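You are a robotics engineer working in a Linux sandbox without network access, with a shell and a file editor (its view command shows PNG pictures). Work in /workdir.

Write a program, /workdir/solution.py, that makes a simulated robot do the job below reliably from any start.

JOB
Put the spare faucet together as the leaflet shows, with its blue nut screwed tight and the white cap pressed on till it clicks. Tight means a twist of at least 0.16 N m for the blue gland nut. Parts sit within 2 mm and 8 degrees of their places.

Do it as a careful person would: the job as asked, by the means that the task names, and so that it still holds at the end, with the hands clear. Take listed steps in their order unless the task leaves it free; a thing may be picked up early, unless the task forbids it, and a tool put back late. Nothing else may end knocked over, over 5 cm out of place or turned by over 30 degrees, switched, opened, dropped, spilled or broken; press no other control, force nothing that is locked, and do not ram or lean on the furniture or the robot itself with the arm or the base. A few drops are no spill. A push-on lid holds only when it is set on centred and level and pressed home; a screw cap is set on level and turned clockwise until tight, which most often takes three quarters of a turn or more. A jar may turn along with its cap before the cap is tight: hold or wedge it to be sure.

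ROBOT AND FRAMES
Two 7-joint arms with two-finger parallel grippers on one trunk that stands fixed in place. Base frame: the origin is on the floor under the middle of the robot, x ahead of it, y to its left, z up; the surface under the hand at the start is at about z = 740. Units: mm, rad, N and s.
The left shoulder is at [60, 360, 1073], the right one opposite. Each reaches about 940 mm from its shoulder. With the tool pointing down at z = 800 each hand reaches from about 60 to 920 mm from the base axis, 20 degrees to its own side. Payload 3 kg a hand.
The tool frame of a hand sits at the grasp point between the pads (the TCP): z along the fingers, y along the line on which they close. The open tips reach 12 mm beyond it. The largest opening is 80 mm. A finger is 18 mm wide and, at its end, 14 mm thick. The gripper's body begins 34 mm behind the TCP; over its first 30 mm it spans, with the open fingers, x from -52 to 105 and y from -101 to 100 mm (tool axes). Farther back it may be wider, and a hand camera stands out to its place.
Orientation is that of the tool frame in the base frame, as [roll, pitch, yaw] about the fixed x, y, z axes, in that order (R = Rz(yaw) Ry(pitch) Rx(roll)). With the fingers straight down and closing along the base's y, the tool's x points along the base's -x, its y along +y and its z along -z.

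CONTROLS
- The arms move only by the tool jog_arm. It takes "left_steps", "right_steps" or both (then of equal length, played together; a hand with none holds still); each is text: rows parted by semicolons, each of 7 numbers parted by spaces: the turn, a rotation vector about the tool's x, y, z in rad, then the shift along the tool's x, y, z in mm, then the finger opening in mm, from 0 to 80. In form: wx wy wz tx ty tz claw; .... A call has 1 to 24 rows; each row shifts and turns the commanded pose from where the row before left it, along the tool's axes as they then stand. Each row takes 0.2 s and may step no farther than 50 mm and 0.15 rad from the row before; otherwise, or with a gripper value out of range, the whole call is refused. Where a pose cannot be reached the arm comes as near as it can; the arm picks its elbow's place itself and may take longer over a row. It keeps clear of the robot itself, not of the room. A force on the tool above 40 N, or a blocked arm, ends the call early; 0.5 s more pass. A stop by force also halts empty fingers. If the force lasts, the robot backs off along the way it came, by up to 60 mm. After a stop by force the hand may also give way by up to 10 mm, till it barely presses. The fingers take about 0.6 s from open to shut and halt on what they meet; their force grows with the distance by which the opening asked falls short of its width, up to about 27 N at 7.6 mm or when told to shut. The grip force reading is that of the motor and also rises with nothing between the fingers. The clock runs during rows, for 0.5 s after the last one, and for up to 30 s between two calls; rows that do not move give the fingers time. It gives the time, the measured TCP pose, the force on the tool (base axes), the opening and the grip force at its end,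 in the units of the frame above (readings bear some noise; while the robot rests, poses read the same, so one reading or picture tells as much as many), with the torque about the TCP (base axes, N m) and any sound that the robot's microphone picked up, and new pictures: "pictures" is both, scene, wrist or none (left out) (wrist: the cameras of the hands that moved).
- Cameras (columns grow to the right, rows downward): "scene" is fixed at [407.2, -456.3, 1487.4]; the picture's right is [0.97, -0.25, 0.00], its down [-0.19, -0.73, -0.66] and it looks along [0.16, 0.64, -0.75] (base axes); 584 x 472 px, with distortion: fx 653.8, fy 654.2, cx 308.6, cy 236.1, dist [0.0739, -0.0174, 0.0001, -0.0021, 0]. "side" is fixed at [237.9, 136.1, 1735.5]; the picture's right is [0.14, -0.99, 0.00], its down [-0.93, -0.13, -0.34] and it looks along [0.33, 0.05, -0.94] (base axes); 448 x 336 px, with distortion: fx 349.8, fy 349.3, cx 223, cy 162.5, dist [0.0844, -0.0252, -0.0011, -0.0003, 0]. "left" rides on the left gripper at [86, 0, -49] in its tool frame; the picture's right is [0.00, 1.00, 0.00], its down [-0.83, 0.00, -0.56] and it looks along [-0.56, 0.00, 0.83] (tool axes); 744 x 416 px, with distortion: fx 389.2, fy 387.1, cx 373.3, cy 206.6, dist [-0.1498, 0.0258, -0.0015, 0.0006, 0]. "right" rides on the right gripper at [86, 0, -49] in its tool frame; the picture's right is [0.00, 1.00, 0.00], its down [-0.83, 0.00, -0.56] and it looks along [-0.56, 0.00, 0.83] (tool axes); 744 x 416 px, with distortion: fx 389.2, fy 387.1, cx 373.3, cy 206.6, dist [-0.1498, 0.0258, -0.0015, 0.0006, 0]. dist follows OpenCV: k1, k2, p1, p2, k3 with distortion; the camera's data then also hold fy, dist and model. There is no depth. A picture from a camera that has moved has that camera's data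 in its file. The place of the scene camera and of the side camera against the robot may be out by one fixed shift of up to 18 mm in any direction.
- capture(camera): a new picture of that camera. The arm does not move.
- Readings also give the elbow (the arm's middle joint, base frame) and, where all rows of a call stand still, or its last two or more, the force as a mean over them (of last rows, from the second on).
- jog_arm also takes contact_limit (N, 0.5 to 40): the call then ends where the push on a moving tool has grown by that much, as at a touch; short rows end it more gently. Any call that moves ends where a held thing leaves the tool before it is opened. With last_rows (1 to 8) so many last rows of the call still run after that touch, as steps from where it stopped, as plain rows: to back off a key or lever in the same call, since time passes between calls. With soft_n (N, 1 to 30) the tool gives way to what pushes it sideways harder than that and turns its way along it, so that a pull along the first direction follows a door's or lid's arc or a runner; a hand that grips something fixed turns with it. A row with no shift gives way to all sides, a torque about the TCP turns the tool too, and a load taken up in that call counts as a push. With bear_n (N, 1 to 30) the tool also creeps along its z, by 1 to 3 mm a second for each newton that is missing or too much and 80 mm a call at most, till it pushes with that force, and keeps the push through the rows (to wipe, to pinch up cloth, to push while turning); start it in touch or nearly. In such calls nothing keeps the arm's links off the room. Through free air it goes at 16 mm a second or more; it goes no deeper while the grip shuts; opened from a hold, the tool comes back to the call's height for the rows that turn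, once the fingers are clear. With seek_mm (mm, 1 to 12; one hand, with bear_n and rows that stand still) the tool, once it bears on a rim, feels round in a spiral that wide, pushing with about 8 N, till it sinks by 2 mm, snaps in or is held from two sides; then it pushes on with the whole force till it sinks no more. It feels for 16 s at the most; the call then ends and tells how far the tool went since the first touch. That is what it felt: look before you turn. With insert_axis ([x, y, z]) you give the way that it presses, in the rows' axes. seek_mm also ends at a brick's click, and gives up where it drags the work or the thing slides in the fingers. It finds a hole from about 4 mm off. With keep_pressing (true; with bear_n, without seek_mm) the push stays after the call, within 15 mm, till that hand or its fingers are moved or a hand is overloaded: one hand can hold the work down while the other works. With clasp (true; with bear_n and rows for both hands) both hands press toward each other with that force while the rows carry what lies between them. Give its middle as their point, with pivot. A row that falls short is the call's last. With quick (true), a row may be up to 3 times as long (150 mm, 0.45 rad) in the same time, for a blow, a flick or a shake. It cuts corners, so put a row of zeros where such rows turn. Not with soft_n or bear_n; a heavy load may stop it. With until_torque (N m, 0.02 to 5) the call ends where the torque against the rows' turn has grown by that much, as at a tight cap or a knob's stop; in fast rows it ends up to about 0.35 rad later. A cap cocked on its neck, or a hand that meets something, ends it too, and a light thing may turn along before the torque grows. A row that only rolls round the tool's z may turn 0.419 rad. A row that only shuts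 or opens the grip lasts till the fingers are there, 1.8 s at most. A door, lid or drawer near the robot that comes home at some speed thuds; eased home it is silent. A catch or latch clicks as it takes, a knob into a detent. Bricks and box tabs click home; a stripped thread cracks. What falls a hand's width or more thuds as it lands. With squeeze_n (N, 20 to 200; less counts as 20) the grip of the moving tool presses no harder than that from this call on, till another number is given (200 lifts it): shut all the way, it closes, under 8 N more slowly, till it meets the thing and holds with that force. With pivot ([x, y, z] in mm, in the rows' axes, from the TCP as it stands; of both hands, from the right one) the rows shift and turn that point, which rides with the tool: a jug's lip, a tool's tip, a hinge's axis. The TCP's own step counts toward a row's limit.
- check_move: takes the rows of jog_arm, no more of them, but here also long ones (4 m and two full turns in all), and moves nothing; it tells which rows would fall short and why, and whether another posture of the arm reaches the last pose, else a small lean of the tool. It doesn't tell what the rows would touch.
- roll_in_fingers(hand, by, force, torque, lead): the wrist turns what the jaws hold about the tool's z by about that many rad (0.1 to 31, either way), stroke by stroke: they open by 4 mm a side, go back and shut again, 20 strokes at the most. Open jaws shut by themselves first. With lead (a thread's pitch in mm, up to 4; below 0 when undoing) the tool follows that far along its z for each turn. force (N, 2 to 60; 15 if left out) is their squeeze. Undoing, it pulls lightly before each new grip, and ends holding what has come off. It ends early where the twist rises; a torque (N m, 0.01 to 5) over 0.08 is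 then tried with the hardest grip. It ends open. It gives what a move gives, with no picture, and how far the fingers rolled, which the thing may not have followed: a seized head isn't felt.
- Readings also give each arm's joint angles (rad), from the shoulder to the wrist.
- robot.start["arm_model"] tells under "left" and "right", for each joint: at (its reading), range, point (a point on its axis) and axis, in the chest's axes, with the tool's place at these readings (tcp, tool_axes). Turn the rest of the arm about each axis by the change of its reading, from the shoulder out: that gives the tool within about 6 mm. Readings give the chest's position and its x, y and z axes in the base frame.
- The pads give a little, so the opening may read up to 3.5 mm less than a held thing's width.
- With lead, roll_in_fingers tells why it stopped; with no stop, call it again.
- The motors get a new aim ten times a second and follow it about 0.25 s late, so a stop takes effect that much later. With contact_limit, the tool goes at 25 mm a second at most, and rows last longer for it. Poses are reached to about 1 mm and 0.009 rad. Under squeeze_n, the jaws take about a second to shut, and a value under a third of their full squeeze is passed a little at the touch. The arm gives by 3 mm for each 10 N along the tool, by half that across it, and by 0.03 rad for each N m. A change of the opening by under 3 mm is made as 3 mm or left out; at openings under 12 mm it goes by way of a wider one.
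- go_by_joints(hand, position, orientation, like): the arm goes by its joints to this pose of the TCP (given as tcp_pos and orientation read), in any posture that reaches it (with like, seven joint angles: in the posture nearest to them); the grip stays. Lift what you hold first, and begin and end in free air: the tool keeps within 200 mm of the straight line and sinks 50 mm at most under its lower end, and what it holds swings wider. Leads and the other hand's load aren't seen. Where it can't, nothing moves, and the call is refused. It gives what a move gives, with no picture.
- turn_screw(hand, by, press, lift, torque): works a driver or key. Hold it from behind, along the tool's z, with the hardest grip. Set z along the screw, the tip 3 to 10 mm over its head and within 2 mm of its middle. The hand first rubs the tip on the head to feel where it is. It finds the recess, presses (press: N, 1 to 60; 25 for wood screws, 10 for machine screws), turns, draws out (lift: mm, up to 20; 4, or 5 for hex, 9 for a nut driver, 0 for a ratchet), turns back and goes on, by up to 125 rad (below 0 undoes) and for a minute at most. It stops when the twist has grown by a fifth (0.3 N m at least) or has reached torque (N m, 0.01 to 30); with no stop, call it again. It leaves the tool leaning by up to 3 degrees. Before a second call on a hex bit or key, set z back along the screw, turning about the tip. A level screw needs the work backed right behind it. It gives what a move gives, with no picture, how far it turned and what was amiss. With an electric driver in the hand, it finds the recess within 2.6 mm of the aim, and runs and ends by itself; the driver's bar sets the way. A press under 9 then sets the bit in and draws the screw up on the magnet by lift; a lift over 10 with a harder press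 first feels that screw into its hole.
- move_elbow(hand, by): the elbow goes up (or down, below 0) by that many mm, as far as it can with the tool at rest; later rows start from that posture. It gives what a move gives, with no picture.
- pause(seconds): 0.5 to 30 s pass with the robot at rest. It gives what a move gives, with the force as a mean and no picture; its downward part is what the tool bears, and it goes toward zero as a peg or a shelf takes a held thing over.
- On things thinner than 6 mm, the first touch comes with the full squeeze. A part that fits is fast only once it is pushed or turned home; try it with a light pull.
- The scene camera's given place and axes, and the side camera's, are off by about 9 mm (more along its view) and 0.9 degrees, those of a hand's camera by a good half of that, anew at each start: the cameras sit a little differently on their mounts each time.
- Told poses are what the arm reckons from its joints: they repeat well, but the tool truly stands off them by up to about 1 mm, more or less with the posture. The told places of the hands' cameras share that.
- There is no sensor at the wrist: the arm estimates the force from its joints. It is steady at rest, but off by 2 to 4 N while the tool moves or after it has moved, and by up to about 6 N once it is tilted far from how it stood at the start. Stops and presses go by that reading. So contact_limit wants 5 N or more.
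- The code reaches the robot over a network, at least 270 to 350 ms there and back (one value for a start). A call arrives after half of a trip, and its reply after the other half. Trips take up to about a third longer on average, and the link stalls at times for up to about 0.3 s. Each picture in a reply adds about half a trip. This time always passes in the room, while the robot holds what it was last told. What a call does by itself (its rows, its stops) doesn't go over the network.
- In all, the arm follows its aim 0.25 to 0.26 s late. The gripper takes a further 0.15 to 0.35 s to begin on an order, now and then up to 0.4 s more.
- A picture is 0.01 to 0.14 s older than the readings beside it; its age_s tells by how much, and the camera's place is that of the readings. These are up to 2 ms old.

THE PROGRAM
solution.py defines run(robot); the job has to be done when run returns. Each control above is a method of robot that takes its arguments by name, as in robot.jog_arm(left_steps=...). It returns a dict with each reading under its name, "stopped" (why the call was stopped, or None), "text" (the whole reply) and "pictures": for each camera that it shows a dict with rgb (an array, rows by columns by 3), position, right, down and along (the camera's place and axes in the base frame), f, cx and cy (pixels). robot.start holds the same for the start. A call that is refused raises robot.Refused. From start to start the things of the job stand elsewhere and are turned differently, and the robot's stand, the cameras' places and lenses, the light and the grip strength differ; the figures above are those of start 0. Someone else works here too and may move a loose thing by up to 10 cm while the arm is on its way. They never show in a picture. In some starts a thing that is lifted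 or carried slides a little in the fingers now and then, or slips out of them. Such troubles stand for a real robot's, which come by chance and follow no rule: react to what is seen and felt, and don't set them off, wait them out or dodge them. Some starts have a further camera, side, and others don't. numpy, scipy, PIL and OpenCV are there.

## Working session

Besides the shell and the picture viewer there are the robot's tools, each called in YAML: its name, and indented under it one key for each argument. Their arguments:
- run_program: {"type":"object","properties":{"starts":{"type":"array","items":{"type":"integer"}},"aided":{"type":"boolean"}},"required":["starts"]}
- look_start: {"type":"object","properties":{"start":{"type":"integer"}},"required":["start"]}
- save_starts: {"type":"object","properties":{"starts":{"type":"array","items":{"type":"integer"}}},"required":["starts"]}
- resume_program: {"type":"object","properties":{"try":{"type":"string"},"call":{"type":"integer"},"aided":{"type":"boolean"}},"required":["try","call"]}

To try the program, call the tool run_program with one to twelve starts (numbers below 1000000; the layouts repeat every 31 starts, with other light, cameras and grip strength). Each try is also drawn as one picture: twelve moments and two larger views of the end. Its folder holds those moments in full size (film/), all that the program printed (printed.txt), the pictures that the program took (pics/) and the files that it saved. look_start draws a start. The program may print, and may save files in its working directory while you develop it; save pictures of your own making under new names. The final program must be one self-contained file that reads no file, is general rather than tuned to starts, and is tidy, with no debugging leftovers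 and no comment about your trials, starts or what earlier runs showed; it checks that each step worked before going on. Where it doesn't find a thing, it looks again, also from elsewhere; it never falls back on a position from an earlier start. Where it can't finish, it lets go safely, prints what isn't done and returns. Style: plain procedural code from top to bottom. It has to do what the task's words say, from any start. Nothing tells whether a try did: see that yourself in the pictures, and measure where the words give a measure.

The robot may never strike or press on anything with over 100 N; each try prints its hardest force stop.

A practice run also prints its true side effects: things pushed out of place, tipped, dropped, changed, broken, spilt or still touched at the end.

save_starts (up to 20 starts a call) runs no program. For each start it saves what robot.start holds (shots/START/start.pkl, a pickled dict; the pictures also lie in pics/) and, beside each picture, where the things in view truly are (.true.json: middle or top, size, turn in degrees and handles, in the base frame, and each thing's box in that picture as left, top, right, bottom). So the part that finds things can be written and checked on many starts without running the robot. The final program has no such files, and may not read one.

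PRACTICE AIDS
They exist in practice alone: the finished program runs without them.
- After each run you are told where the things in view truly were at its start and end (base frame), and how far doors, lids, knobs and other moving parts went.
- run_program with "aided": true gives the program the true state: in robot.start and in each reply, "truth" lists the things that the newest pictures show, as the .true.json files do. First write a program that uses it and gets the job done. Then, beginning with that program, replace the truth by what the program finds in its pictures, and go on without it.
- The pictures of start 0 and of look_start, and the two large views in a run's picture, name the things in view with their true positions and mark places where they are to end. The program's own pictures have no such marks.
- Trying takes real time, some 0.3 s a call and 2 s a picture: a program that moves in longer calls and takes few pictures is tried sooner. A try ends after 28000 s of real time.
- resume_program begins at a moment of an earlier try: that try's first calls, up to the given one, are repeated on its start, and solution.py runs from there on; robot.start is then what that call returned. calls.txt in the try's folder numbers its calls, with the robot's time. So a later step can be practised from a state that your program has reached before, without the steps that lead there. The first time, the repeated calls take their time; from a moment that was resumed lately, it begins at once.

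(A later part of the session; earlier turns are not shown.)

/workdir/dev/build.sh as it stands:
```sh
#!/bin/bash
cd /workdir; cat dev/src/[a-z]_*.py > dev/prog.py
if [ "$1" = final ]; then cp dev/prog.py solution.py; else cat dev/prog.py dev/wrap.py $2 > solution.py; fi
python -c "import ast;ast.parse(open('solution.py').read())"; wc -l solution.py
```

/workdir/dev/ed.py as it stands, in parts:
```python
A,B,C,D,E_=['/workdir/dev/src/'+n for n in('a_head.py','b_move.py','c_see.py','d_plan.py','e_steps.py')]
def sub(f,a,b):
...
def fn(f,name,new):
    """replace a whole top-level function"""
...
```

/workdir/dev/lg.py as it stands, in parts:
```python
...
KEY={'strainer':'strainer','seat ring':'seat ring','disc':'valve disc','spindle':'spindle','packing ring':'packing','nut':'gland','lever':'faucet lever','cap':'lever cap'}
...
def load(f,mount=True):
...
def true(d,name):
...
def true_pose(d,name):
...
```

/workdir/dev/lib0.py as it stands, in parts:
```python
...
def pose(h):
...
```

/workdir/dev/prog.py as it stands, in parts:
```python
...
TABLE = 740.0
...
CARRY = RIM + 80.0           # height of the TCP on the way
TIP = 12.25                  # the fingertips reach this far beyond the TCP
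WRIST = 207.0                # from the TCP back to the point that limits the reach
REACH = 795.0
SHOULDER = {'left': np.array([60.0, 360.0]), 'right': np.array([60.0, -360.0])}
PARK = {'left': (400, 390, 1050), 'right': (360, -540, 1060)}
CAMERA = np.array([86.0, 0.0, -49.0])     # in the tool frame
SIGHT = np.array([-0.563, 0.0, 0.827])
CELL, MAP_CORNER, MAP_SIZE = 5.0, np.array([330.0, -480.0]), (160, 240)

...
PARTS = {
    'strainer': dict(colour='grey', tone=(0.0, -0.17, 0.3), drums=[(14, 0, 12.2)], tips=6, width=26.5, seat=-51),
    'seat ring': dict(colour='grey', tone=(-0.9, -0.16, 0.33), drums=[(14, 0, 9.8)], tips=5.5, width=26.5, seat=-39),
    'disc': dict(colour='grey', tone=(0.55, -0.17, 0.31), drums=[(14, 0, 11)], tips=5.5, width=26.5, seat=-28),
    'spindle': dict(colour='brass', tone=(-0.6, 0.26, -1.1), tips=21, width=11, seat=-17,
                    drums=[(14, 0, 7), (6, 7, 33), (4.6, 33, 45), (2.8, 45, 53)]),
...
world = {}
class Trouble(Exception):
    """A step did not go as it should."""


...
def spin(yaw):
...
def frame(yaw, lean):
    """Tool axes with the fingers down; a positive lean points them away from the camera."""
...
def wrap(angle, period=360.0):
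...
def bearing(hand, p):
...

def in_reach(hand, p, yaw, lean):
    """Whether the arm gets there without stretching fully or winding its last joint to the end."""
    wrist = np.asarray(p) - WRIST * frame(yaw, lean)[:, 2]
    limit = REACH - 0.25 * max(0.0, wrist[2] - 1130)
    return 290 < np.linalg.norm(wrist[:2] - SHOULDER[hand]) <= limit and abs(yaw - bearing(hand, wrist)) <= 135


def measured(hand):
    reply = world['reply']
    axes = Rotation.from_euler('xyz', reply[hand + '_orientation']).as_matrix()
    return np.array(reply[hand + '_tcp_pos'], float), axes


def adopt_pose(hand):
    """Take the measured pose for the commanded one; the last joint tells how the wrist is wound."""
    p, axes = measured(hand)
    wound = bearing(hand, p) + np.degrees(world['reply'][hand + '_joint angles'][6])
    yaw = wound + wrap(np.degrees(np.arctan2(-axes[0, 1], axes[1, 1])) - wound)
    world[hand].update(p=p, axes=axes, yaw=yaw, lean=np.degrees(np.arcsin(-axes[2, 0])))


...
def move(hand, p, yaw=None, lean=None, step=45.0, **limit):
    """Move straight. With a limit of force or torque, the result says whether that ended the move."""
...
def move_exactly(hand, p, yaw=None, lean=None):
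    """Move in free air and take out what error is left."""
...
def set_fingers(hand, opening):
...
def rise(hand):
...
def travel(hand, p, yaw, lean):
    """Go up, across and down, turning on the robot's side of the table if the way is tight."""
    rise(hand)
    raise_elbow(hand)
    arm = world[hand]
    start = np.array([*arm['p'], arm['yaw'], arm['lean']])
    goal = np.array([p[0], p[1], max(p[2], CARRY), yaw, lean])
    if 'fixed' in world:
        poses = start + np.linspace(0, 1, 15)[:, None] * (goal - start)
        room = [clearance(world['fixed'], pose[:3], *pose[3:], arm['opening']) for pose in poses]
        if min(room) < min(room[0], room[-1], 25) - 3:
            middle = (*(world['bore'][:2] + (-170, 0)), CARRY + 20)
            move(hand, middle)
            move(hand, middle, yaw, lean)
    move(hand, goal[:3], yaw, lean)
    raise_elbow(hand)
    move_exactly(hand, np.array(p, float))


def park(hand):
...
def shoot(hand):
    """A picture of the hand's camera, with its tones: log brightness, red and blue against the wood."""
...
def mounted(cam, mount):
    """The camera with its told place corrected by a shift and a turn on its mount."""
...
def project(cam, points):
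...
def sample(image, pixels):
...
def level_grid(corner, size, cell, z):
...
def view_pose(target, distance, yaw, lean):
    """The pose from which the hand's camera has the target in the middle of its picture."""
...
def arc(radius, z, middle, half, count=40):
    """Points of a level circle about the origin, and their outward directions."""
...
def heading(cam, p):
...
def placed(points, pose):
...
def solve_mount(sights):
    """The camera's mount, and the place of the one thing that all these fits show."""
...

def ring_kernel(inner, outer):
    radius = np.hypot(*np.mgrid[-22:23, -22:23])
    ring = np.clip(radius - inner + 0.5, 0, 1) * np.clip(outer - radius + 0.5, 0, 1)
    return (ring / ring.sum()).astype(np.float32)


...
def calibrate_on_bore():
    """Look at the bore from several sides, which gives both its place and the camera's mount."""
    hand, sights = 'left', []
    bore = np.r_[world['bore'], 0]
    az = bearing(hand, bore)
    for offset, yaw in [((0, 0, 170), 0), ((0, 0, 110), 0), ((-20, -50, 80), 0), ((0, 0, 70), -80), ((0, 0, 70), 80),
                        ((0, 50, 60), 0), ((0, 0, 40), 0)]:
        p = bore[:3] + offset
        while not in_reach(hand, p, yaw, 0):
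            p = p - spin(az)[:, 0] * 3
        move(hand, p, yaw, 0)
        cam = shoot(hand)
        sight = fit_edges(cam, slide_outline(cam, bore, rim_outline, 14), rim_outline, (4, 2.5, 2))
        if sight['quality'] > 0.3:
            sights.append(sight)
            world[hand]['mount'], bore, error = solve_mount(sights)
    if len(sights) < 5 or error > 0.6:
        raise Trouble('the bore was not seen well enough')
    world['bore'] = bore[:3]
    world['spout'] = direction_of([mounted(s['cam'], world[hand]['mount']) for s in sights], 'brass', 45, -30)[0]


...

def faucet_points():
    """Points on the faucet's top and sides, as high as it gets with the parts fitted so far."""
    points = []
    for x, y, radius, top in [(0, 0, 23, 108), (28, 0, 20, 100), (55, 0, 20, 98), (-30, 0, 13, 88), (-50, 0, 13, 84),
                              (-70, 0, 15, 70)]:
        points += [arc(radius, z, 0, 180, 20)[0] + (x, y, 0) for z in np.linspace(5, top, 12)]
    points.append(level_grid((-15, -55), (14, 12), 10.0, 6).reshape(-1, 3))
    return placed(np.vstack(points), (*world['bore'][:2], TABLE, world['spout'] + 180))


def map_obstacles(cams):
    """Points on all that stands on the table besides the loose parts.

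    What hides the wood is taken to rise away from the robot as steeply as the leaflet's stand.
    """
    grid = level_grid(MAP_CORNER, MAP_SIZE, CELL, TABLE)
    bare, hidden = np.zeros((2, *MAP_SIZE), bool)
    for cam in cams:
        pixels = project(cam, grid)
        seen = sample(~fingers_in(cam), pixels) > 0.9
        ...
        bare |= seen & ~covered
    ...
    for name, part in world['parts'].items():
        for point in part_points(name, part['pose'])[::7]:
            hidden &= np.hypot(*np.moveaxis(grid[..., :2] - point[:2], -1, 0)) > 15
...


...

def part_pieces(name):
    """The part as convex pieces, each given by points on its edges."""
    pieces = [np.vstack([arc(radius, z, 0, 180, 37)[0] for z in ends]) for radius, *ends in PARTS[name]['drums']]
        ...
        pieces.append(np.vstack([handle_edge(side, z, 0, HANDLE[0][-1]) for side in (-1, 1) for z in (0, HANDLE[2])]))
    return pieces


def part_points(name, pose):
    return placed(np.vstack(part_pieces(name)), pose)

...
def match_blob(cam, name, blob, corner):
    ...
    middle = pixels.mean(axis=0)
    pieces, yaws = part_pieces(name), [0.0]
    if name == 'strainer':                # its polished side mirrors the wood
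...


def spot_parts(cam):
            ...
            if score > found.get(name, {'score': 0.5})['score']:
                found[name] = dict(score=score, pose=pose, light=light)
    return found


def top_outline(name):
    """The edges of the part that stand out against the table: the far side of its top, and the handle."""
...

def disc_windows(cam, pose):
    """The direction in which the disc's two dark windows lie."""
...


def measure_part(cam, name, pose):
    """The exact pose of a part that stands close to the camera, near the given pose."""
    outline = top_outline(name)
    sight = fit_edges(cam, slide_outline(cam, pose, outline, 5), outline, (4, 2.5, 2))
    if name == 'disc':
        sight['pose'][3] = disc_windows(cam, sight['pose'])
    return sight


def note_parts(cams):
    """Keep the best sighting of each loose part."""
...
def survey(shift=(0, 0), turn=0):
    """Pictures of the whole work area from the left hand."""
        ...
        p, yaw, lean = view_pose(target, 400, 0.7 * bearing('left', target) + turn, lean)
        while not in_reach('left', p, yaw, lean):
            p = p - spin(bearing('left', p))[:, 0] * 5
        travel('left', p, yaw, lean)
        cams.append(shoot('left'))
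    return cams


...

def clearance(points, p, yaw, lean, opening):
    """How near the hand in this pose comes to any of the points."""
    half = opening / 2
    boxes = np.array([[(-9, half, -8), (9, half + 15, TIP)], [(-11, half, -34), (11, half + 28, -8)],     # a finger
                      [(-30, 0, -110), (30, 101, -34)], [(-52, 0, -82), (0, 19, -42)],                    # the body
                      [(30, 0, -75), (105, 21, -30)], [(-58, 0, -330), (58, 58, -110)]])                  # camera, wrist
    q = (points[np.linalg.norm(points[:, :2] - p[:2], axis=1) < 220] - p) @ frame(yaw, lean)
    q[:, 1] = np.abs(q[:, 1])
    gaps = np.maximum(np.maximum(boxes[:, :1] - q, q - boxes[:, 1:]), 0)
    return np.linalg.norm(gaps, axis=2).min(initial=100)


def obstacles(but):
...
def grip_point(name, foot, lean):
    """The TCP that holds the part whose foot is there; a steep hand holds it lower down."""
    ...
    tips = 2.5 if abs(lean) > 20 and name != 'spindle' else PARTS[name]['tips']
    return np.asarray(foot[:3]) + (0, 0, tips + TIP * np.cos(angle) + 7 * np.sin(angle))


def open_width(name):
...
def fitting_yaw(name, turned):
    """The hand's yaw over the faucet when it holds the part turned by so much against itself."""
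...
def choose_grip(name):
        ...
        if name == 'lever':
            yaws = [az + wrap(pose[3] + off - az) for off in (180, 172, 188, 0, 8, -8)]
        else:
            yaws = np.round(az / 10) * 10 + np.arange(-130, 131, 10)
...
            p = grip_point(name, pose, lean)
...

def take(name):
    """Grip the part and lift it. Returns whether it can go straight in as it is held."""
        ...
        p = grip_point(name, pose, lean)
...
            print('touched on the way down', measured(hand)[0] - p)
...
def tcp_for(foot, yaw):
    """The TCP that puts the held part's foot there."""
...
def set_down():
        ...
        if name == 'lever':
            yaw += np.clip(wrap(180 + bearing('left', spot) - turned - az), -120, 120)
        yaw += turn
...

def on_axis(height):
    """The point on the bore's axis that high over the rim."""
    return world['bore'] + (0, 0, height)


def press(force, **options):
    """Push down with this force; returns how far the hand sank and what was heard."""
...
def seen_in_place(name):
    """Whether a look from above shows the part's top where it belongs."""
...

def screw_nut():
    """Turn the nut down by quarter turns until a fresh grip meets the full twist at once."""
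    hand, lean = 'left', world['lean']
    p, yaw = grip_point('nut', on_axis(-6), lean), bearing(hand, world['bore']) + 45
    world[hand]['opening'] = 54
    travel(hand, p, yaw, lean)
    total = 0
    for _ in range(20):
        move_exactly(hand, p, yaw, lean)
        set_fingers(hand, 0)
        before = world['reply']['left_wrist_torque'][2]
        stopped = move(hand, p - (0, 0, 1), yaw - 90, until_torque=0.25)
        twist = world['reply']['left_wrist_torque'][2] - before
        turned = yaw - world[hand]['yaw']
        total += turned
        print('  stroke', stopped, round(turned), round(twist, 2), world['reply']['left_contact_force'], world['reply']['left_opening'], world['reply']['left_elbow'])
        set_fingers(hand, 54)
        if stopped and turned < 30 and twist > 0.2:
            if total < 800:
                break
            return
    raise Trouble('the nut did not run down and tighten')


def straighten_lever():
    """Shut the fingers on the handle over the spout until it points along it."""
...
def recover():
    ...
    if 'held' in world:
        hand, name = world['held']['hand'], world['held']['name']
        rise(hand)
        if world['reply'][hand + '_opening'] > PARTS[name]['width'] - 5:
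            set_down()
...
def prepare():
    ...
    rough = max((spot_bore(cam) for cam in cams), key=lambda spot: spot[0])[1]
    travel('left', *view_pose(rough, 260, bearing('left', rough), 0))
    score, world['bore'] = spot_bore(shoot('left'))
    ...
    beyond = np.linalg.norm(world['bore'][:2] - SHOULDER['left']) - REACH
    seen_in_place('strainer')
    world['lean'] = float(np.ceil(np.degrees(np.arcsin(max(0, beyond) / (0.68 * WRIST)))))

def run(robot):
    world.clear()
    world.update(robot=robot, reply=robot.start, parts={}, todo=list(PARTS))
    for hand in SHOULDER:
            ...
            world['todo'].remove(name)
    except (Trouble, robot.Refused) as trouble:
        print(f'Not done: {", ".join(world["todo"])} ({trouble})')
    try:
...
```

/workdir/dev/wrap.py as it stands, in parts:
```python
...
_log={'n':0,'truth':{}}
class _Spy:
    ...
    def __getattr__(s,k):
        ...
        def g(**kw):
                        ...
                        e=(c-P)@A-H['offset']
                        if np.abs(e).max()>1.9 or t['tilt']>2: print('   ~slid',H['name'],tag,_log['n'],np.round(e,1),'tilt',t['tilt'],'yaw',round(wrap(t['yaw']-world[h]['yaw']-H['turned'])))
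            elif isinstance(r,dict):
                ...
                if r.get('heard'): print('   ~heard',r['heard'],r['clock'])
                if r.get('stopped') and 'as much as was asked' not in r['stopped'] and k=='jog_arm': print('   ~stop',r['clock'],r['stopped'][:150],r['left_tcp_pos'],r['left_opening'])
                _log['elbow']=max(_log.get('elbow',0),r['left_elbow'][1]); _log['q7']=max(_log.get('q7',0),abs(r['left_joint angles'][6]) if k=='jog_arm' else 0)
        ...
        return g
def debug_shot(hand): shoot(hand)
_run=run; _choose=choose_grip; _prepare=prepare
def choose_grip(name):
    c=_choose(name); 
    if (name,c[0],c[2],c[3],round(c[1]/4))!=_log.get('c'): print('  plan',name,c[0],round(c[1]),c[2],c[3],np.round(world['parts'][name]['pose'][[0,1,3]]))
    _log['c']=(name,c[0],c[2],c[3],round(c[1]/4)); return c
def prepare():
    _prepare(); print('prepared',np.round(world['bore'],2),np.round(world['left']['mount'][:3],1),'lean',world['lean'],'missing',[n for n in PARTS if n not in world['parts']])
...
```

View /workdir/dev/m.png

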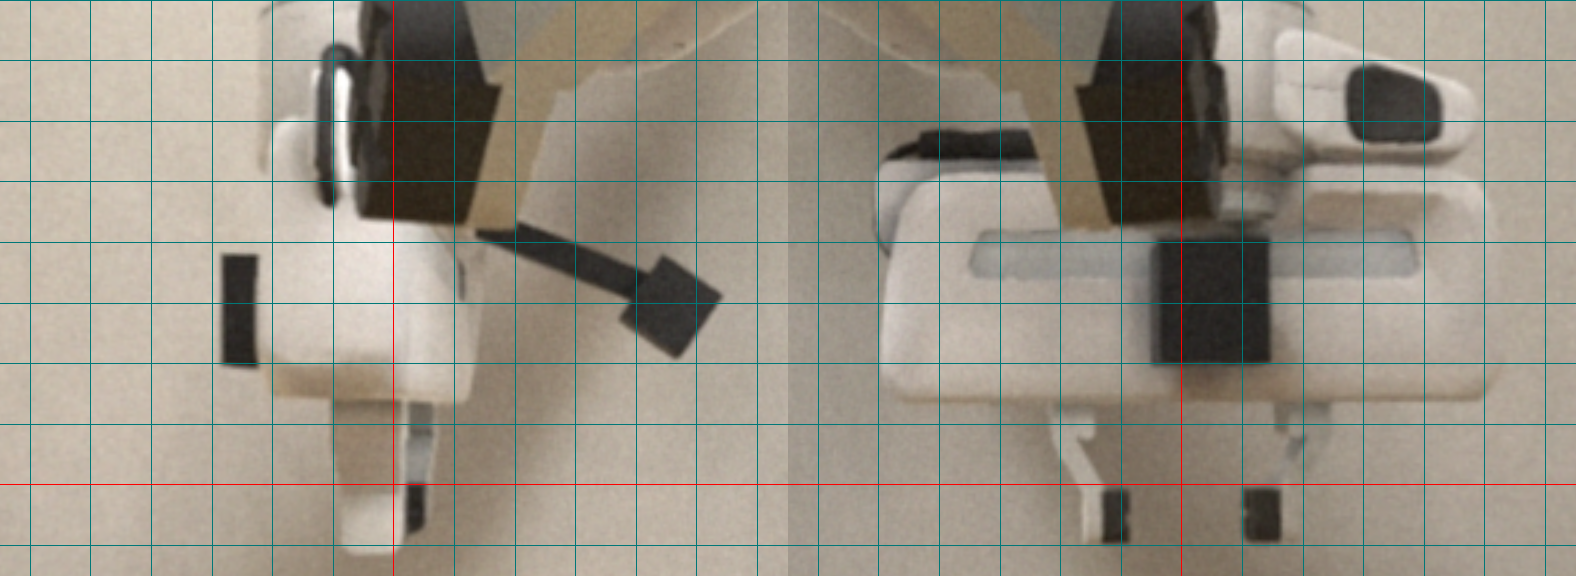

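```bash
cd /workdir; python - <<'E'
import sys; sys.path.insert(0,'dev')
from ed import *
sub(A,"TIP = 12.25 ","TIP = 12.5  ")
sub(A,"PARK = {","SIDE = {'left': 1, 'right': -1}           # the arms mirror each other\nPARK = {")
sub(A,"CELL, MAP_CORNER","""# Boxes round half of the hand in the tool frame: its body in three steps, a plug, the camera, its strut, the wrist.
HAND = np.array([[(-20, 0, -55), (20, 101, -34)], [(-26, 0, -80), (26, 101, -55)], [(-34, 0, -160), (34, 101, -80)],
                 [(-52, 0, -82), (0, 20, -42)], [(72, 0, -80), (106, 22, -45)], [(0, 0, -95), (90, 12, -68)],
                 [(-58, 0, -330), (58, 58, -110)]])
# Columns (x, radius, height) round the faucet, from its bore backward along its pipe.
FAUCET = [(0, 23, 112), (28, 20, 100), (55, 20, 98), (-30, 12, 88), (-45, 12, 86), (-60, 12, 82), (-70, 12, 66), (-75, 13.5, 46)]
CELL, MAP_CORNER""")
fn(B,'in_reach','''
def in_reach(hand, p, yaw, lean):
    """Whether the arm gets there without stretching fully or running a wrist joint to its end."""
    fingers = frame(yaw, lean)[:, 2]
    wrist = np.asarray(p) - WRIST * fingers
    far, az = np.linalg.norm(wrist[:2] - SHOULDER[hand]), bearing(hand, wrist)
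    outward = np.degrees(np.arcsin(fingers @ spin(az)[:, 0]))
    return (max(290, 7 * outward + 230) < far <= REACH - 0.25 * max(0.0, wrist[2] - 1130)
            and -190 <= SIDE[hand] * (yaw - az) <= 108)
''')
sub(B,"wound = bearing(hand, p) + np.degrees(","wound = bearing(hand, p) + SIDE[hand] * np.degrees(")
fn(C,'faucet_points','''
def faucet_points():
    """Points on the faucet's plate and on the columns round it."""
    points = [arc(share * radius, z, 0, 180, 20)[0] + (x, 0, 0) for x, radius, top in FAUCET
              for z, share in [(z, 1) for z in np.linspace(5, top, 12)] + [(top, 0.4)]]
    points.append(level_grid((-25, -55), (15, 12), 10.0, 6).reshape(-1, 3))
    return placed(np.vstack(points), (*world['bore'][:2], TABLE, world['spout'] + 180))
''')
fn(C,'disc_windows','''
def disc_windows(cam, foot):
    """The direction in which the two dark windows lie, of a disc whose foot is about there."""
    points, out = zip(*(arc(radius, 11, 0, 178, 90) for radius in (6, 7, 8)))
    away, pulls = spin(heading(cam, foot))[:, 0], []
    for shift in np.arange(-6, 3.1, 0.75):
        light = sample(cam['tones'], project(cam, np.array(points) + foot + shift * away))[..., 0]
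        dark = np.clip(np.percentile(light, 75) - light - 0.12, 0, 0.2).sum(axis=0)
        pulls.append(np.sum(dark * (out[0][:, 0] + 1j * out[0][:, 1]) ** 2))
    return np.degrees(np.angle(max(pulls, key=abs))) / 2
''')
sub(C,"disc_windows(cam, sight['pose'])","disc_windows(cam, sight['pose'][:3])")
fn(D,'clearance','''
def clearance(points, p, yaw, lean, opening):
    """How near the hand in this pose comes to any of the points."""
    half = opening / 2
    finger = [[(-9, half, -8), (9, half + 15, TIP)], [(-11, half, -34), (11, half + 28, -8)]]
    boxes = np.vstack([finger, HAND])
    q = (points[np.linalg.norm(points[:, :2] - p[:2], axis=1) < 260] - p) @ frame(yaw, lean)
    q[:, 1] = np.abs(q[:, 1])
    gaps = np.maximum(np.maximum(boxes[:, :1] - q, q - boxes[:, 1:]), 0)
    return np.linalg.norm(gaps, axis=2).min(initial=100)
''')
sub(D,"TIP * np.cos(angle) + 7 * np.sin(angle)","TIP * np.cos(angle) + 8.5 * np.sin(angle)")
sub(D,'''            yaws = [az + wrap(pose[3] + off - az) for off in (180, 172, 188, 0, 8, -8)]
        else:
            yaws = np.round(az / 10) * 10 + np.arange(-130, 131, 10)
        for lean in {world['lean'], 0, 9, 16, -12, -24, -34, -42}:''','''            yaws = pose[3] + np.add.outer((-360, -180, 0, 180, 360), (-8, 0, 8)).ravel()
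        else:
            yaws = np.arange(-240, 241, 10)
        for lean in {world['lean'], 0, 9, 16, 26, -12, -24, -34, -44}:''')
sub(D,'''def take(name):''','''def way_out(name, pose, p, yaw, lean):
    """The shortest level shift of the gripped part that leaves nothing over it."""
    points, part = obstacles(name), part_points(name, pose)
    over = points[(points[:, 2] > TABLE + 25) & (np.linalg.norm(points[:, :2] - p[:2], axis=1) < 200), :2]
    for far, direction in itertools.product(range(0, 100, 6), range(0, 360, 30)):
        shift = far * spin(direction)[:, 0]
        if cdist(over, (part + shift)[::3, :2]).min(initial=99) > 6 and clearance(points, p + shift, yaw, lean, open_width(name)) > 3:
            return shift
    raise Trouble('it is hemmed in')


def take(name):''')
sub(D,'''        if move(hand, p, step=5, contact_limit=8):''','''        out = way_out(name, pose, p, again[1], lean)
        if move(hand, p, step=5, contact_limit=8):''')
sub(D,'''        debug_shot(hand)
''','''        debug_shot(hand)
        if out.any():
            print('  out', np.round(out))
            move(hand, p + (0, 0, 3))
            move(hand, p + out + (0, 0, 3))
''')
sub(D,"            yaw += np.clip(wrap(180 + bearing('left', spot) - turned - az), -120, 120)","            yaw += np.clip(wrap(180 + bearing('left', spot) - turned - az), -100, 100)")
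sub(E_,'''    debug_shot(hand)
    move_exactly(hand, tcp_for(on_axis(top + 2), yaw))''','''    if name == 'disc':                    # it may have turned in the fingers
        yaw = fitting_yaw(name, disc_windows(shoot(hand), on_axis(top + 12)) - yaw)
    else:
        debug_shot(hand)
    move_exactly(hand, tcp_for(on_axis(top + 2), yaw), yaw)''')
fn(E_,'screw_nut','''
def screw_nut():
    """Turn the nut down by quarter turns until it holds a twist well over the one asked for."""
    hand, lean = 'left', world['lean']
    p, yaw = grip_point('nut', on_axis(-6), lean), bearing(hand, world['bore']) + 45
    world[hand]['opening'] = 54
    travel(hand, p, yaw, lean)
    total = 0
    for _ in range(20):
        move_exactly(hand, p, yaw, lean)
        set_fingers(hand, 0)
        stopped = move(hand, p - (0, 0, 1), yaw - 90, until_torque=0.3)
        twist = world['reply'][hand + '_wrist_torque'][2]
        turned = yaw - world[hand]['yaw']
        total += turned
        set_fingers(hand, 54)
        twist = world['reply'][hand + '_wrist_torque'][2] - twist
        if stopped:
            print('  stroke', round(total), round(turned), round(twist, 2))
        if stopped and turned < 20 and twist > 0.2:
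            if total < 800:
                break
            return
    raise Trouble('the nut did not run down and tighten')
''')
sub(E_,"    seen_in_place('strainer')\n","")
sub('dev/wrap.py',"'as much as was asked' not in r['stopped'] and","'as much as was asked' not in r['stopped'] and 'torque grew' not in r['stopped'] and 'it sank' not in r['stopped'] and")
E
dev/build.sh; cat > /tmp/a.py <<'E'
import sys,time; sys.path.insert(0,'dev')
from lg import *
for f in sorted(glob.glob('runs/02*/p*disc_put_on*')+glob.glob('runs/02*/p*disc_lower*')):
    d=load(f); t=true(d,'disc'); print(f[5:17],round(wrap(disc_windows(d['cam'],world['bore']+(0,0,12))-t['yaw'],180),1),end='; ')
print()
for f in sorted(glob.glob('runs/02*/p*disc_take*')):
    d=load(f); P=true_pose(d,'disc')
    if 'held' not in world and P is not None and np.linalg.norm(P[:2]-d['arm']['p'][:2])<6: print(round(wrap(measure_part(d['cam'],'disc',P)['pose'][3]-P[3],180),1),end=' ')
print()
L=pickle.load(open('dev/layouts.pkl','rb')); Bo=pickle.load(open('dev/bores.pkl','rb'))
for s in range(31):
    world.clear(); world.update(bore=np.array([*Bo[s],845.]),spout=180,parts={},lean=8. if s==24 else 0.)
    for h in SHOULDER: world[h]=dict(p=np.zeros(3),yaw=0)
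    world['fixed']=faucet_points()
    for n,k in KEY.items():
        t=[t for m,t in L[s].items() if k in m][0]; c=np.array(t['centre'][:2],float)
        if n=='lever': c-=28.5*spin(t['yaw'])[:2,0]
        world['parts'][n]=dict(pose=np.r_[c,740,t['yaw']])
    o=[]
    for n in PARTS:
        P=world['parts'][n]['pose']
        try:
            h,y,l,dr=choose_grip(n); p=grip_point(n,P,l); room=clearance(obstacles(n),p,y,l,open_width(n)); out=way_out(n,P,p,y,l)
            if not dr and (l or room<12) or out.any() or room<10: o.append(f"{n}:{h[0]} {y:.0f} {l:.0f} r{room:.0f}"+(f" out{np.round(out[:2])}" if out.any() else ''))
        except Trouble as e: o.append(f'{n}: FAIL {e}')
        del world['parts'][n]
    print(s,*o,sep=' | ')
d=load(glob.glob('runs/023_start129/p007*')[0]); W=pickle.load(open('runs/023_start129/world.pkl','rb')); cam=mounted(d['cam'],W['left']['mount'])
g=level_grid(W['bore'][:2]-(60,80),(500,400),0.4,744); im=sample(d['rgb'],project(cam,g)).astype(np.uint8)[:,:,::-1].copy()
for k in range(0,500,25): cv2.line(im,(0,k),(400,k),(0,0,255) if k==150 else (90,90,90)); cv2.line(im,(k,0),(k,500),(0,0,255) if k==200 else (90,90,90))
i2=cv2.imread('shots/27/pics/000_scene.png'); i2=cv2.resize(i2,(int(i2.shape[1]*500/i2.shape[0]),500))
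cv2.imwrite('dev/m.png',np.hstack([im,i2]))
E
time python /tmp/a.py
```

```text
1088 solution.py
020_start124 4.2; 020_start125 0.1; 020_start127 1.8; 022_start128 -0.2; 022_start148 0.2; 023_start129 -3.4; 023_start148 -0.0; 
0.5 -0.0 0.1 -0.2 -0.2 -0.8 0.1 -0.0 2.1 0.3 -0.0 -0.1 -0.2 -0.0 -0.8 -0.0 -0.1 0.3 0.1 
0 | lever: FAIL no hand can get at the lever
1 | lever:r 50 9 r20
2 | spindle:l -70 26 r15 | packing ring:l -100 -44 r14 | lever: FAIL no hand can get at the lever
3
4 | seat ring:l -100 -12 r11
5 | disc:l 30 0 r7 | nut:l -180 -44 r13 out[-21.  12.] | cap:l 40 9 r29
6 | disc:r 100 -24 r4 out[-21.  12.] | lever: FAIL no hand can get at the lever
7 | spindle:r 10 16 r90
8
9 | spindle:l -30 9 r27
10
11
12 | strainer:l -30 26 r16 | spindle:l -40 9 r57
13 | lever:l -45 16 r100
14 | spindle:l 90 -24 r16
15
16 | packing ring:l -70 9 r20
17 | disc:l 10 9 r29
18 | disc:l 40 9 r8 | packing ring:l -20 26 r3 out[-3.  5.]
19
20
21 | lever:l -52 9 r46
22
23 | strainer:l 0 9 r38
24
25 | lever:l 58 9 r7 | cap:l -30 26 r5
26 | packing ring:l -30 26 r13
27 | strainer:l -140 0 r7 | spindle: FAIL no hand can get at the spindle | packing ring:l 20 0 r9
28 | nut:l 20 0 r7
29 | seat ring:r 110 -12 r9 out[3. 5.] | spindle:l -80 -24 r19
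30 | spindle:l -20 26 r14 | lever:r 81 9 r35
real	1m46.128s
user	1m41.593s
sys	0m0.319s
```

View /workdir/dev/m.png

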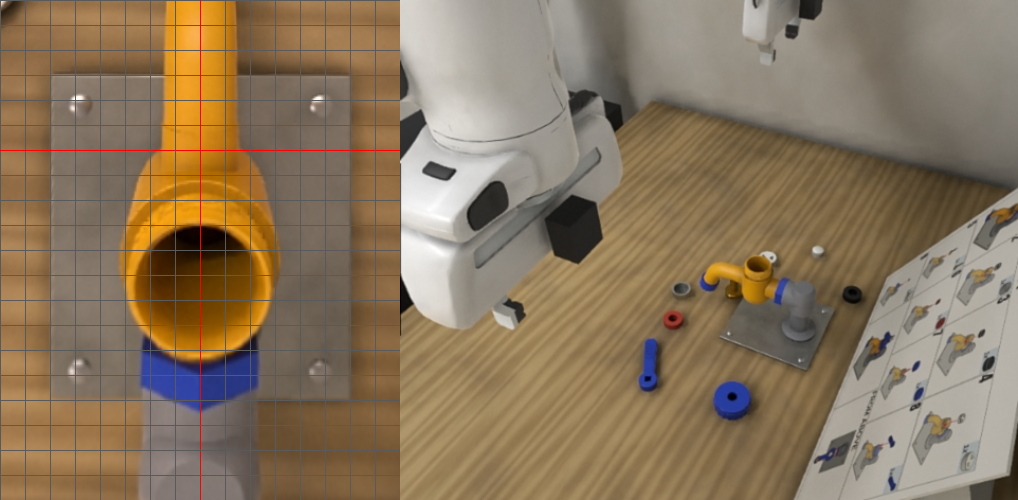

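```bash
cd /workdir; cat > dev/src/d_plan.py <<'E'
# ---------------------------------------------------------------- choosing a grip

def clearance(points, p, yaw, lean, opening):
    """How near the hand in this pose comes to any of the points."""
    half = opening / 2
    finger = [[(-9, half, -8), (9, half + 15, TIP)], [(-11, half, -34), (11, half + 28, -8)]]
    q = (points - p) @ frame(yaw, lean)
    q[:, 1] = np.abs(q[:, 1])
    room = 60.0
    for low, high in finger + HAND:
        near = q[np.all((q > np.subtract(low, room)) & (q < np.add(high, room)), axis=1)]
        room = np.linalg.norm(near - np.clip(near, low, high), axis=1).min(initial=room)
    return room


def obstacles(but=None, near=None):
    others = [part_points(name, part)[::3] for name, part in world['parts'].items() if name != but]
    points = np.vstack([world['fixed']] + others)
    return points if near is None else points[np.linalg.norm(points[:, :2] - near[:2], axis=1) < 300]


def over_tips(lean):
    """The height of the TCP over the lowest corner of the fingertips."""
    return TIP * np.cos(np.radians(lean)) + 8.5 * np.sin(np.radians(abs(lean)))


def fitting_yaw(name, turned):
    """The hand's yaw over the faucet when it holds the part turned by so much against itself."""
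    middle = bearing('left', world['bore']) if world['lean'] else 0
    if name == 'disc':                    # its windows lie across the spout
        return middle + wrap(world['spout'] + 90 - turned - middle, 180)
    if name == 'lever':
        return wrap(world['spout'] - turned)
    return 0.0


def possible_grips(name):
    """Ways to hold the part, whatever the room: the place of the fingertips against it, the hand's
    yaw and lean, the lean to set it down with, the width held and a price for being awkward."""
    yaw, tipped = world['parts'][name]['pose'][3], world['parts'][name]['tipped']
    width, tips, radius = PARTS[name]['width'], PARTS[name]['tips'], PARTS[name]['drums'][0][0]
    leans = {world['lean'], 0, 9, 16, 26, -12, -24, -34, -44}
    if tipped:                            # the hand rocks from one lean to the other, which rights the part
        tips = 2.5 if tipped == 180 or name == 'spindle' else radius - 5.5
        for turn in range(0, 360, 20 if tipped == 180 else 180):
            for lean, release in [(-48, 32)] * (turn == 0 or tipped == 180) + [(32, -48)] * (turn == 180 or tipped == 180):
                yield (0, 0, tips), yaw + turn, lean, release, width, 0
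            for lean in leans:
                yield (0, 0, tips), yaw + turn, lean, lean, width, 80 + abs(lean)
    elif name == 'lever':                 # taken askew by its handle, it swings in line with the fingers
        for lean, end, turn in itertools.product(leans, (0, 180), (0, 8, -8, 18, -18)):
            yield (0, 0, tips), yaw + end + turn, lean, lean, width, abs(lean) + 0.3 * abs(turn)
            yield 40 * spin(yaw)[:, 0] + (0, 0, 1.5), yaw + end + 2.7 * turn, lean, lean, 14, 20 + abs(lean) + abs(turn)
    else:
        for lean, turn in itertools.product(leans, range(0, 360, 10)):
            steep = abs(lean) > 20
            yield (0, 0, 2.5 if steep and name != 'spindle' else tips), turn, lean, lean, width, abs(lean)
            if steep and name == 'spindle':
                yield (0, 0, tips) - 8 * np.sign(lean) * spin(turn)[:, 0], turn, lean, lean, width, 10 + abs(lean)


def choose_grip(name):
    """The best grip in reach; it is direct if the part can go straight on to the faucet with it."""
    part = world['parts'][name]
    points, choices = obstacles(name, part['pose']), []
    for (tips, yaw, lean, release, width, price), hand in itertools.product(possible_grips(name), SHOULDER):
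        p = part['pose'][:3] + tips + (0, 0, over_tips(lean))
        middle = bearing(hand, p) - 40 * SIDE[hand]
        yaw = middle + wrap(yaw - middle)
        if not in_reach(hand, p, yaw, lean):
            continue
        turned = wrap(part['pose'][3] - yaw)
        askew = abs(wrap(turned, 180)) if width != PARTS[name]['width'] else 0
        grip = dict(hand=hand, p=p, yaw=yaw, lean=lean, release=release, width=width, opening=width + 17 + 0.7 * askew)
        room = clearance(points, p, yaw, lean, grip['opening'])
        final = fitting_yaw(name, turned)
        grip['direct'] = (hand == 'left' and lean == world['lean'] and room > 7 and width == PARTS[name]['width']
                          and not part['tipped'] and abs(final) <= 70 and in_reach(hand, on_axis(40), final, lean))
        price += (0.15 * abs(final) if grip['direct'] else 100 + 15 * (hand == 'right')) + 0.1 * abs(yaw - bearing(hand, p))
        price += 3 * max(0, 20 - room) + 8 * max(0, 8 - room)
        price += 60 * sum(same_grip(grip, failed, 25) for failed in world['failed'])
        price -= 12 * same_grip(grip, dict(world[hand], hand=hand), 3)
        if room > 2.5:
            choices.append((price, grip))
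    if not choices:
        del world['parts'][name]
        raise Trouble('no hand can get at it')
    return min(choices, key=lambda choice: choice[0])[1]


def same_grip(one, other, angle):
    return (one['hand'] == other['hand'] and np.linalg.norm(one['p'][:2] - other['p'][:2]) < 8
            and abs(one['yaw'] - other['yaw']) < angle and abs(one['lean'] - other['lean']) < angle / 2)


def way_out(name, grip):
    """The shortest level shift of the gripped part that leaves nothing over it."""
    points, own = obstacles(name, grip['p']), part_points(name, world['parts'][name])[::3]
    tall = points[points[:, 2] > TABLE + 25]
    for far, direction in itertools.product(range(0, 100, 6), range(0, 360, 30)):
        shift = far * spin(direction)[:, 0]
        if (cdist(tall[:, :2], (own + shift)[:, :2]).min(initial=99) > 5
                and clearance(points, grip['p'] + shift, grip['yaw'], grip['lean'], grip['width']) > 2.5):
            return shift
    raise Trouble('it is hemmed in')


# ---------------------------------------------------------------- taking and setting down

def search(name):
    """Look for the part all over the table, from other places each time."""
    for shift, turn in [((0, 0), 0), ((40, -70), 30), ((-50, 50), -35)]:
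        if name in note_parts(survey(shift, turn)):
            return
    raise Lost(f'the {name} is nowhere to be seen')


def calibrate_on_part(hand, name):
    """Find the camera's mount from several looks at a part."""
    pose, sights = world['parts'][name]['pose'], []
    az = bearing(hand, pose)
    for distance, turn in [(330, 0), (260, -45), (260, 45), (260, 0)]:
        p, yaw, lean = view_pose(pose[:3], distance, az + turn, 0)
        travel(hand, drawn_in(hand, p, yaw, lean), yaw, lean)
        cam = shoot(hand)
        if name in note_parts([cam]):
            sights.append(measure_part(cam, name))
    mount, pose, error = solve_mount(sights) if len(sights) >= 3 else (None, None, np.inf)
    if error > 0.6:
        del world['parts'][name]
        raise Trouble(f'the {hand} hand did not see it stay in one place')
    world[hand].update(mount=mount, calibrated=True)
    world['parts'][name]['pose'] = pose


def look_closely(name, hand):
    """Measure the part from where the hand is; returns whether it was there."""
    cam = shoot(hand)
    seen = name in note_parts([cam])
    sight = measure_part(cam, name)
    print('   look', seen, round(sight['quality'], 2), np.round(sight['pose'], 1)) if sight['quality'] < 0.75 else None
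    world['parts'][name]['pose'] = sight['pose']
    return sight['quality'] > (0.35 if seen else 0.5)


def approach(name):
    """Bring a hand over the part, until two looks agree on how to grip it."""
    grip, looks = None, 0
    for _ in range(12):
        if name not in world['parts']:
            search(name)
        last, grip = grip, choose_grip(name)
        hand = grip['hand']
        looks = looks + 1 if last and same_grip(grip, last, 5) else 0
        if looks == 2 and np.linalg.norm(grip['p'] - last['p']) < 3:
            return grip
        if looks:
            looks = 1
            move_exactly(hand, grip['p'] + (0, 0, 22), grip['yaw'])
        else:
            park('right' if hand == 'left' else 'left')
            if not world[hand].get('calibrated'):
                calibrate_on_part(hand, name)
            world[hand]['opening'] = grip['opening']
            world['failed'].append(grip)
            travel(hand, grip['p'] + (0, 0, 55), grip['yaw'], grip['lean'])
            world['failed'].pop()
        if not look_closely(name, hand):
            del world['parts'][name]
            grip = None
    raise Trouble('it was not seen clearly')


def take(name):
    """Grip the part and lift it. Returns whether it can go straight on to the faucet."""
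    grip = approach(name)
    hand, p, part = grip['hand'], grip['p'], world['parts'][name]
    out = way_out(name, grip)
    world['failed'].append(grip)
    move(hand, p + (0, 0, 22), grip['yaw'])
    if move(hand, p, step=5, contact_limit=9):
        raise Trouble('the hand met something on its way down')
    move_exactly(hand, p)
    if abs(set_fingers(hand, 0) - grip['width']) > 2.5:
        set_fingers(hand, grip['opening'])
        raise Trouble('the fingers did not shut on it')
    world['failed'].clear()
    del world['parts'][name]
    if grip['width'] != PARTS[name]['width']:
        yaw = part['pose'][3] + wrap(grip['yaw'] - part['pose'][3], 180)
        part['pose'] = np.r_[p[:2] - 40 * spin(yaw)[:2, 0], TABLE, yaw]
    here, axes = measured(hand)
    world['held'] = dict(grip, name=name, tipped=part['tipped'], turned=part['pose'][3] - grip['yaw'],
                         offset=(part['pose'][:3] - here) @ axes * (1, 0, 1), points=(part_points(name, part) - here) @ axes)
    debug_shot(hand)
    if out.any():
        print('  out', np.round(out))
        move(hand, p + (0, 0, 3))
        move(hand, p + out + (0, 0, 3))
    rise(hand)
    return grip['direct']


def let_go():
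    held = world.pop('held')
    set_fingers(held['hand'], held['width'] + 17)
    rise(held['hand'])


def free_spots():
    """Bare places on the table within the left hand's easy reach, the roomiest first."""
    grid = level_grid(MAP_CORNER, MAP_SIZE, CELL, TABLE)[::4, ::4]
    bare = ndimage.distance_transform_edt(np.pad(world['bare'], 1))[1:-1:4, 1:-1:4] * CELL
    spots = grid[(bare > 45) & (np.abs(np.linalg.norm(grid[..., :2] - SHOULDER['left'], axis=2) - 550) < 170)]
    points = obstacles()
    gaps = cdist(spots[:, :2], points[:, :2]) - 60 * (points[:, 2] > TABLE + 30)
    far = np.linalg.norm(spots - on_axis(-105) + (170, 0, 0), axis=1)
    return spots[np.argsort(0.05 * far - np.minimum(gaps.min(axis=1), 100))]


def set_down():
    """Put the held part on a free spot, turned so that the left hand can take it well."""
    held = world['held']
    hand, name, lean = held['hand'], held['name'], held['release']
    rocked = lean != held['lean']
    tipped = max(0, held['tipped'] - 90 * rocked)
    turned = 180 * (lean > 0) if rocked and tipped else held['turned']
    for spot, turn in itertools.product(free_spots(), (0, 40, -40, 80, -80)):
        yaw = az = bearing(hand, spot)
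        if name == 'lever' or tipped:
            wanted = world['spout'] if name == 'lever' else bearing('left', spot)
            yaw += SIDE[hand] * np.clip(wrap(SIDE[hand] * (wanted - turned - az) + 40) - 40, -170, 100)
        yaw += turn
        axes = frame(yaw, lean)
        p = spot - np.r_[(axes @ held['offset'])[:2], min((held['points'] @ axes[2]).min(), -over_tips(lean))]
        if in_reach(hand, p, yaw, lean) and clearance(obstacles(near=p), p, yaw, lean, held['width'] + 17) > 15:
            travel(hand, p + (0, 0, 15), yaw, lean)
            move(hand, p - (0, 0, 1), step=2, contact_limit=6)
            let_go()
            world['parts'][name] = dict(pose=np.r_[spot, yaw + turned], tipped=tipped)
            return
    raise Trouble('there is no free spot on the table')


E
python - <<'E'
import sys; sys.path.insert(0,'dev')
from ed import *
sub(A,"HAND = np.array([[(-20","HAND = [[(-20")
sub(A,"""                 [(-52, 0, -82), (0, 20, -42)], [(72, 0, -80), (106, 22, -45)], [(0, 0, -95), (90, 12, -68)],
                 [(-58, 0, -330), (58, 58, -110)]])""","""        [(-52, 0, -82), (0, 20, -42)], [(72, 0, -80), (106, 22, -45)], [(0, 0, -95), (90, 12, -68)],
        [(-58, 0, -330), (58, 58, -110)]]""")
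sub(A,'''    """A step did not go as it should."""
''','''    """A step did not go as it should; it may be tried again."""


class Lost(Exception):
    """The job cannot be finished."""
''')
sub(B,'''def measured(hand):''','''def drawn_in(hand, p, yaw, lean):
    """The nearest place on the way to the shoulder that is in reach and clear of what stands on the table."""
    for back in range(0, 400, 4):
        nearer = p - back * spin(bearing(hand, p))[:, 0]
        if in_reach(hand, nearer, yaw, lean) and clearance(world['fixed'], nearer, yaw, lean, 80) > 15:
            return nearer
    raise Trouble('a place to look from is out of reach')


def measured(hand):''')
sub(B,'''    if 'fixed' in world:
        poses = start + np.linspace(0, 1, 15)[:, None] * (goal - start)
        room = [clearance(world['fixed'], pose[:3], *pose[3:], arm['opening']) for pose in poses]
        if min(room) < min(room[0], room[-1], 25) - 3:
            middle = (*(world['bore'][:2] + (-170, 0)), CARRY + 20)
            move(hand, middle)
            move(hand, middle, yaw, lean)
''','''    poses = start + np.linspace(0, 1, 15)[:, None] * (goal - start)
    room = [clearance(world['fixed'], pose[:3], *pose[3:], arm['opening']) for pose in poses]
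    if min(room) < min(room[0], room[-1], 25) - 3:
        print('  via', np.round(room))
        middle = on_axis(100) - (170, 0, 0)
        move(hand, middle)
        move(hand, middle, yaw, lean)
''')
sub(C,'''        p = bore[:3] + offset
        while not in_reach(hand, p, yaw, 0):
            p = p - spin(az)[:, 0] * 3
        move(hand, p, yaw, 0)
''','''        move(hand, drawn_in(hand, bore[:3] + offset, yaw, 0), yaw, 0)
''')
sub(C,"    az = bearing(hand, bore)\n","")
sub(C,'''        while not in_reach('left', p, yaw, lean):
            p = p - spin(bearing('left', p))[:, 0] * 5
        travel('left', p, yaw, lean)
''','''        travel('left', drawn_in('left', p, yaw, lean), yaw, lean)
''')
sub(C,"level_grid((-25, -55), (15, 12), 10.0, 6)","level_grid((-30, -60), (14, 13), 10.0, 6)")
sub(C,"part_points(name, part['pose'])[::7]","part_points(name, part)[::7]")
sub(C,'''def ring_kernel(''','''def on_axis(height):
    """The point on the bore's axis that high over the rim."""
    return world['bore'] + (0, 0, height)


def ring_kernel(''')
sub(C,"def part_pieces(name):\n    \"\"\"The part as convex pieces, each given by points on its edges.\"\"\"","def part_pieces(name, tipped):\n    \"\"\"The part as convex pieces, each given by points on its edges. Tipped by 90, its top points along x.\"\"\"")
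sub(C,'''    return pieces


def part_points(name, pose):
    return placed(np.vstack(part_pieces(name)), pose)''','''    if tipped == 90:
        middle, angle = (26, 103.5) if name == 'spindle' else (pieces[0][:, 2].mean(), 90)
        pieces = [Rotation.from_euler('y', angle, degrees=True).apply(piece - (0, 0, middle)) for piece in pieces]
        lowest = np.vstack(pieces)[:, 2].min()
        pieces = [piece - (0, 0, lowest) for piece in pieces]
    return pieces


def part_points(name, part):
    return placed(np.vstack(part_pieces(name, part['tipped'])), part['pose'])''')
sub(C,"pieces, yaws = part_pieces(name), [0.0]","pieces, yaws = part_pieces(name, 0), [0.0]")
sub(C,"dict(score=score, pose=pose, light=light)","dict(score=score, pose=pose, tipped=0)")
sub(C,'''def measure_part(cam, name, pose):
    """The exact pose of a part that stands close to the camera, near the given pose."""
    outline = top_outline(name)
''','''def measure_part(cam, name):
    """The exact pose of a part that stands close to the camera, near where it was noted."""
    outline, pose = top_outline(name), world['parts'][name]['pose']
''')
sub(C,"np.arange(-6, 3.1, 0.75)","np.arange(-9, 3.1, 0.75)")
fn(E_,'on_axis','')
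sub(E_,'''def press(force''','''def tcp_for(height, yaw):
    """The TCP that puts the held part's foot on the bore's axis, that high over the rim."""
    return on_axis(height) - frame(yaw, world['lean']) @ world['held']['offset']


def press(force''')
s=open(E_).read()
import re
s=re.sub(r"tcp_for\(on_axis\(([^)]*)\), yaw\)",r"tcp_for(\1, yaw)",s); open(E_,'w').write(s)
sub(E_,"p, yaw = grip_point('nut', on_axis(-6), lean),","p, yaw = on_axis(over_tips(lean)),")
sub(E_,"> PARTS[name]['width'] - 5:","> world['held']['width'] - 5:")
sub(E_,"hand, name = world['held']['hand'], world['held']['name']","hand = world['held']['hand']")
sub(E_,"parts={}, todo=list(PARTS))","parts={}, todo=list(PARTS), failed=[], fixed=np.zeros((0, 3)))")
sub(E_,"    except (Trouble, robot.Refused) as trouble:\n        print(f'Not","    except (Trouble, Lost, robot.Refused) as trouble:\n        print(f'Not")
sub(E_,"    travel('left', *view_pose(rough, 260, bearing('left', rough), 0))","    p, yaw, lean = view_pose(rough, 260, bearing('left', rough), 0)\n    travel('left', drawn_in('left', p, yaw, lean), yaw, lean)")
W='dev/wrap.py'
s=open(W).read(); i=s.index('def choose_grip'); j=s.index('def prepare')
s=s[:i]+'''def choose_grip(name):
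    c=_choose(name); k=(name,c['hand'],c['lean'],c['direct'],round(c['yaw']/8),round(c['p'][0]/20))
    if k!=_log.get('c'): print('  plan',name,c['hand'][0],round(c['yaw']),round(c['lean']),'' if c['direct'] else f"relay {c['release']} w{c['width']}",*np.round(world['parts'][name]['pose'][[0,1,3]]).astype(int),world['parts'][name]['tipped'] or '')
    _log['c']=k; return c
'''+s[j:]
s=s.replace("np.abs(e).max()>1.9 or t['tilt']>2","(np.abs(e).max()>1.9 or t['tilt']>2) and not H['tipped']")
open(W,'w').write(s)
E
dev/build.sh; cat > dev/t_plan.py <<'E'
import sys,time; sys.path.insert(0,'dev')
from lg import *
for f in sorted(glob.glob('runs/02*/p*disc_put_on*')+glob.glob('runs/02*/p*disc_lower*')):
    d=load(f); t=true(d,'disc'); print(f[5:17],round(wrap(disc_windows(d['cam'],world['bore']+(0,0,12))-t['yaw'],180),1),end='; ')
print()
L=pickle.load(open('dev/layouts.pkl','rb')); Bo=pickle.load(open('dev/bores.pkl','rb'))
for s in map(int,sys.argv[1:]):
    world.clear(); world.update(bore=np.array([*Bo[s],845.]),spout=180,parts={},lean=8. if s==24 else 0.,failed=[])
    for h in SHOULDER: world[h]=dict(p=np.zeros(3),yaw=0,lean=0)
    world['fixed']=faucet_points()
    for n,k in KEY.items():
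        t=[t for m,t in L[s].items() if k in m][0]; c=np.array(t['centre'][:2],float)
        if n=='lever': c-=28.5*spin(t['yaw'])[:2,0]
        world['parts'][n]=dict(pose=np.r_[c,740,t['yaw']],tipped=0)
    o=[]; t0=time.time()
    for n in PARTS:
        try:
            g=choose_grip(n); room=clearance(obstacles(n),g['p'],g['yaw'],g['lean'],g['opening']); out=way_out(n,g)
            if not g['direct'] and (g['lean'] or room<12 or n=='lever') or out.any() or room<10: o.append(f"{n}:{g['hand'][0]} {g['yaw']:.0f} {g['lean']:.0f} w{g['width']} o{g['opening']:.0f} r{room:.0f}"+(f" out{np.round(out[:2])}" if out.any() else ''))
        except Trouble as e: o.append(f'{n}: FAIL {e}')
        world['parts'].pop(n,0)
    print(s,round(time.time()-t0,1),*o,sep=' | ')
E
python dev/t_plan.py 0 2 4 5 6 12 14 18 25 26 27 29 30
```

```text
1145 solution.py
020_start124 4.2; 020_start125 0.1; 020_start127 1.8; 022_start128 -0.2; 022_start148 0.2; 023_start129 -3.4; 023_start148 -0.0; 
0 | 3.5 | lever:l -99 0 w14 o65 r6
2 | 3.2 | spindle:l -60 26 w11 o28 r21 | packing ring:l -90 -34 w26.5 o44 r9 | lever:r 119 9 w14 o65 r9
4 | 3.9 | seat ring:l -100 -12 w26.5 o44 r11
5 | 3.2 | disc:l 30 0 w26.5 o44 r7 | nut:l -180 -44 w43.7 o61 r13 out[-21.  12.] | cap:l 40 9 w17 o34 r29
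6 | 3.5 | disc:r 100 -24 w26.5 o44 r3 out[-21.  12.] | lever:r 137 -12 w14 o65 r8
12 | 3.3 | strainer:l -30 26 w26.5 o44 r16 | spindle:l -40 9 w11 o28 r57
14 | 2.6 | spindle:l 90 -24 w11 o28 r16
18 | 2.8 | disc:l 40 9 w26.5 o44 r8 | packing ring:l -210 -34 w26.5 o44 r11 out[-3.  5.] | lever:r 97 0 w22 o39 r60
25 | 2.9 | lever:l 68 0 w22 o39 r8 | cap:r 140 -34 w17 o34 r9
26 | 3.6 | packing ring:l -30 26 w26.5 o44 r13 | lever:r 64 0 w22 o39 r60
27 | 3.7 | strainer:l -140 0 w26.5 o44 r7 | spindle:l -90 26 w11 o28 r5 out[3. 5.] | packing ring:l 20 0 w26.5 o44 r9
29 | 3.9 | seat ring:r 110 -12 w26.5 o44 r9 out[3. 5.] | spindle:l 50 26 w11 o28 r21
30 | 3.1 | spindle:l -20 26 w11 o28 r21 | lever:r 89 9 w22 o39 r38
```

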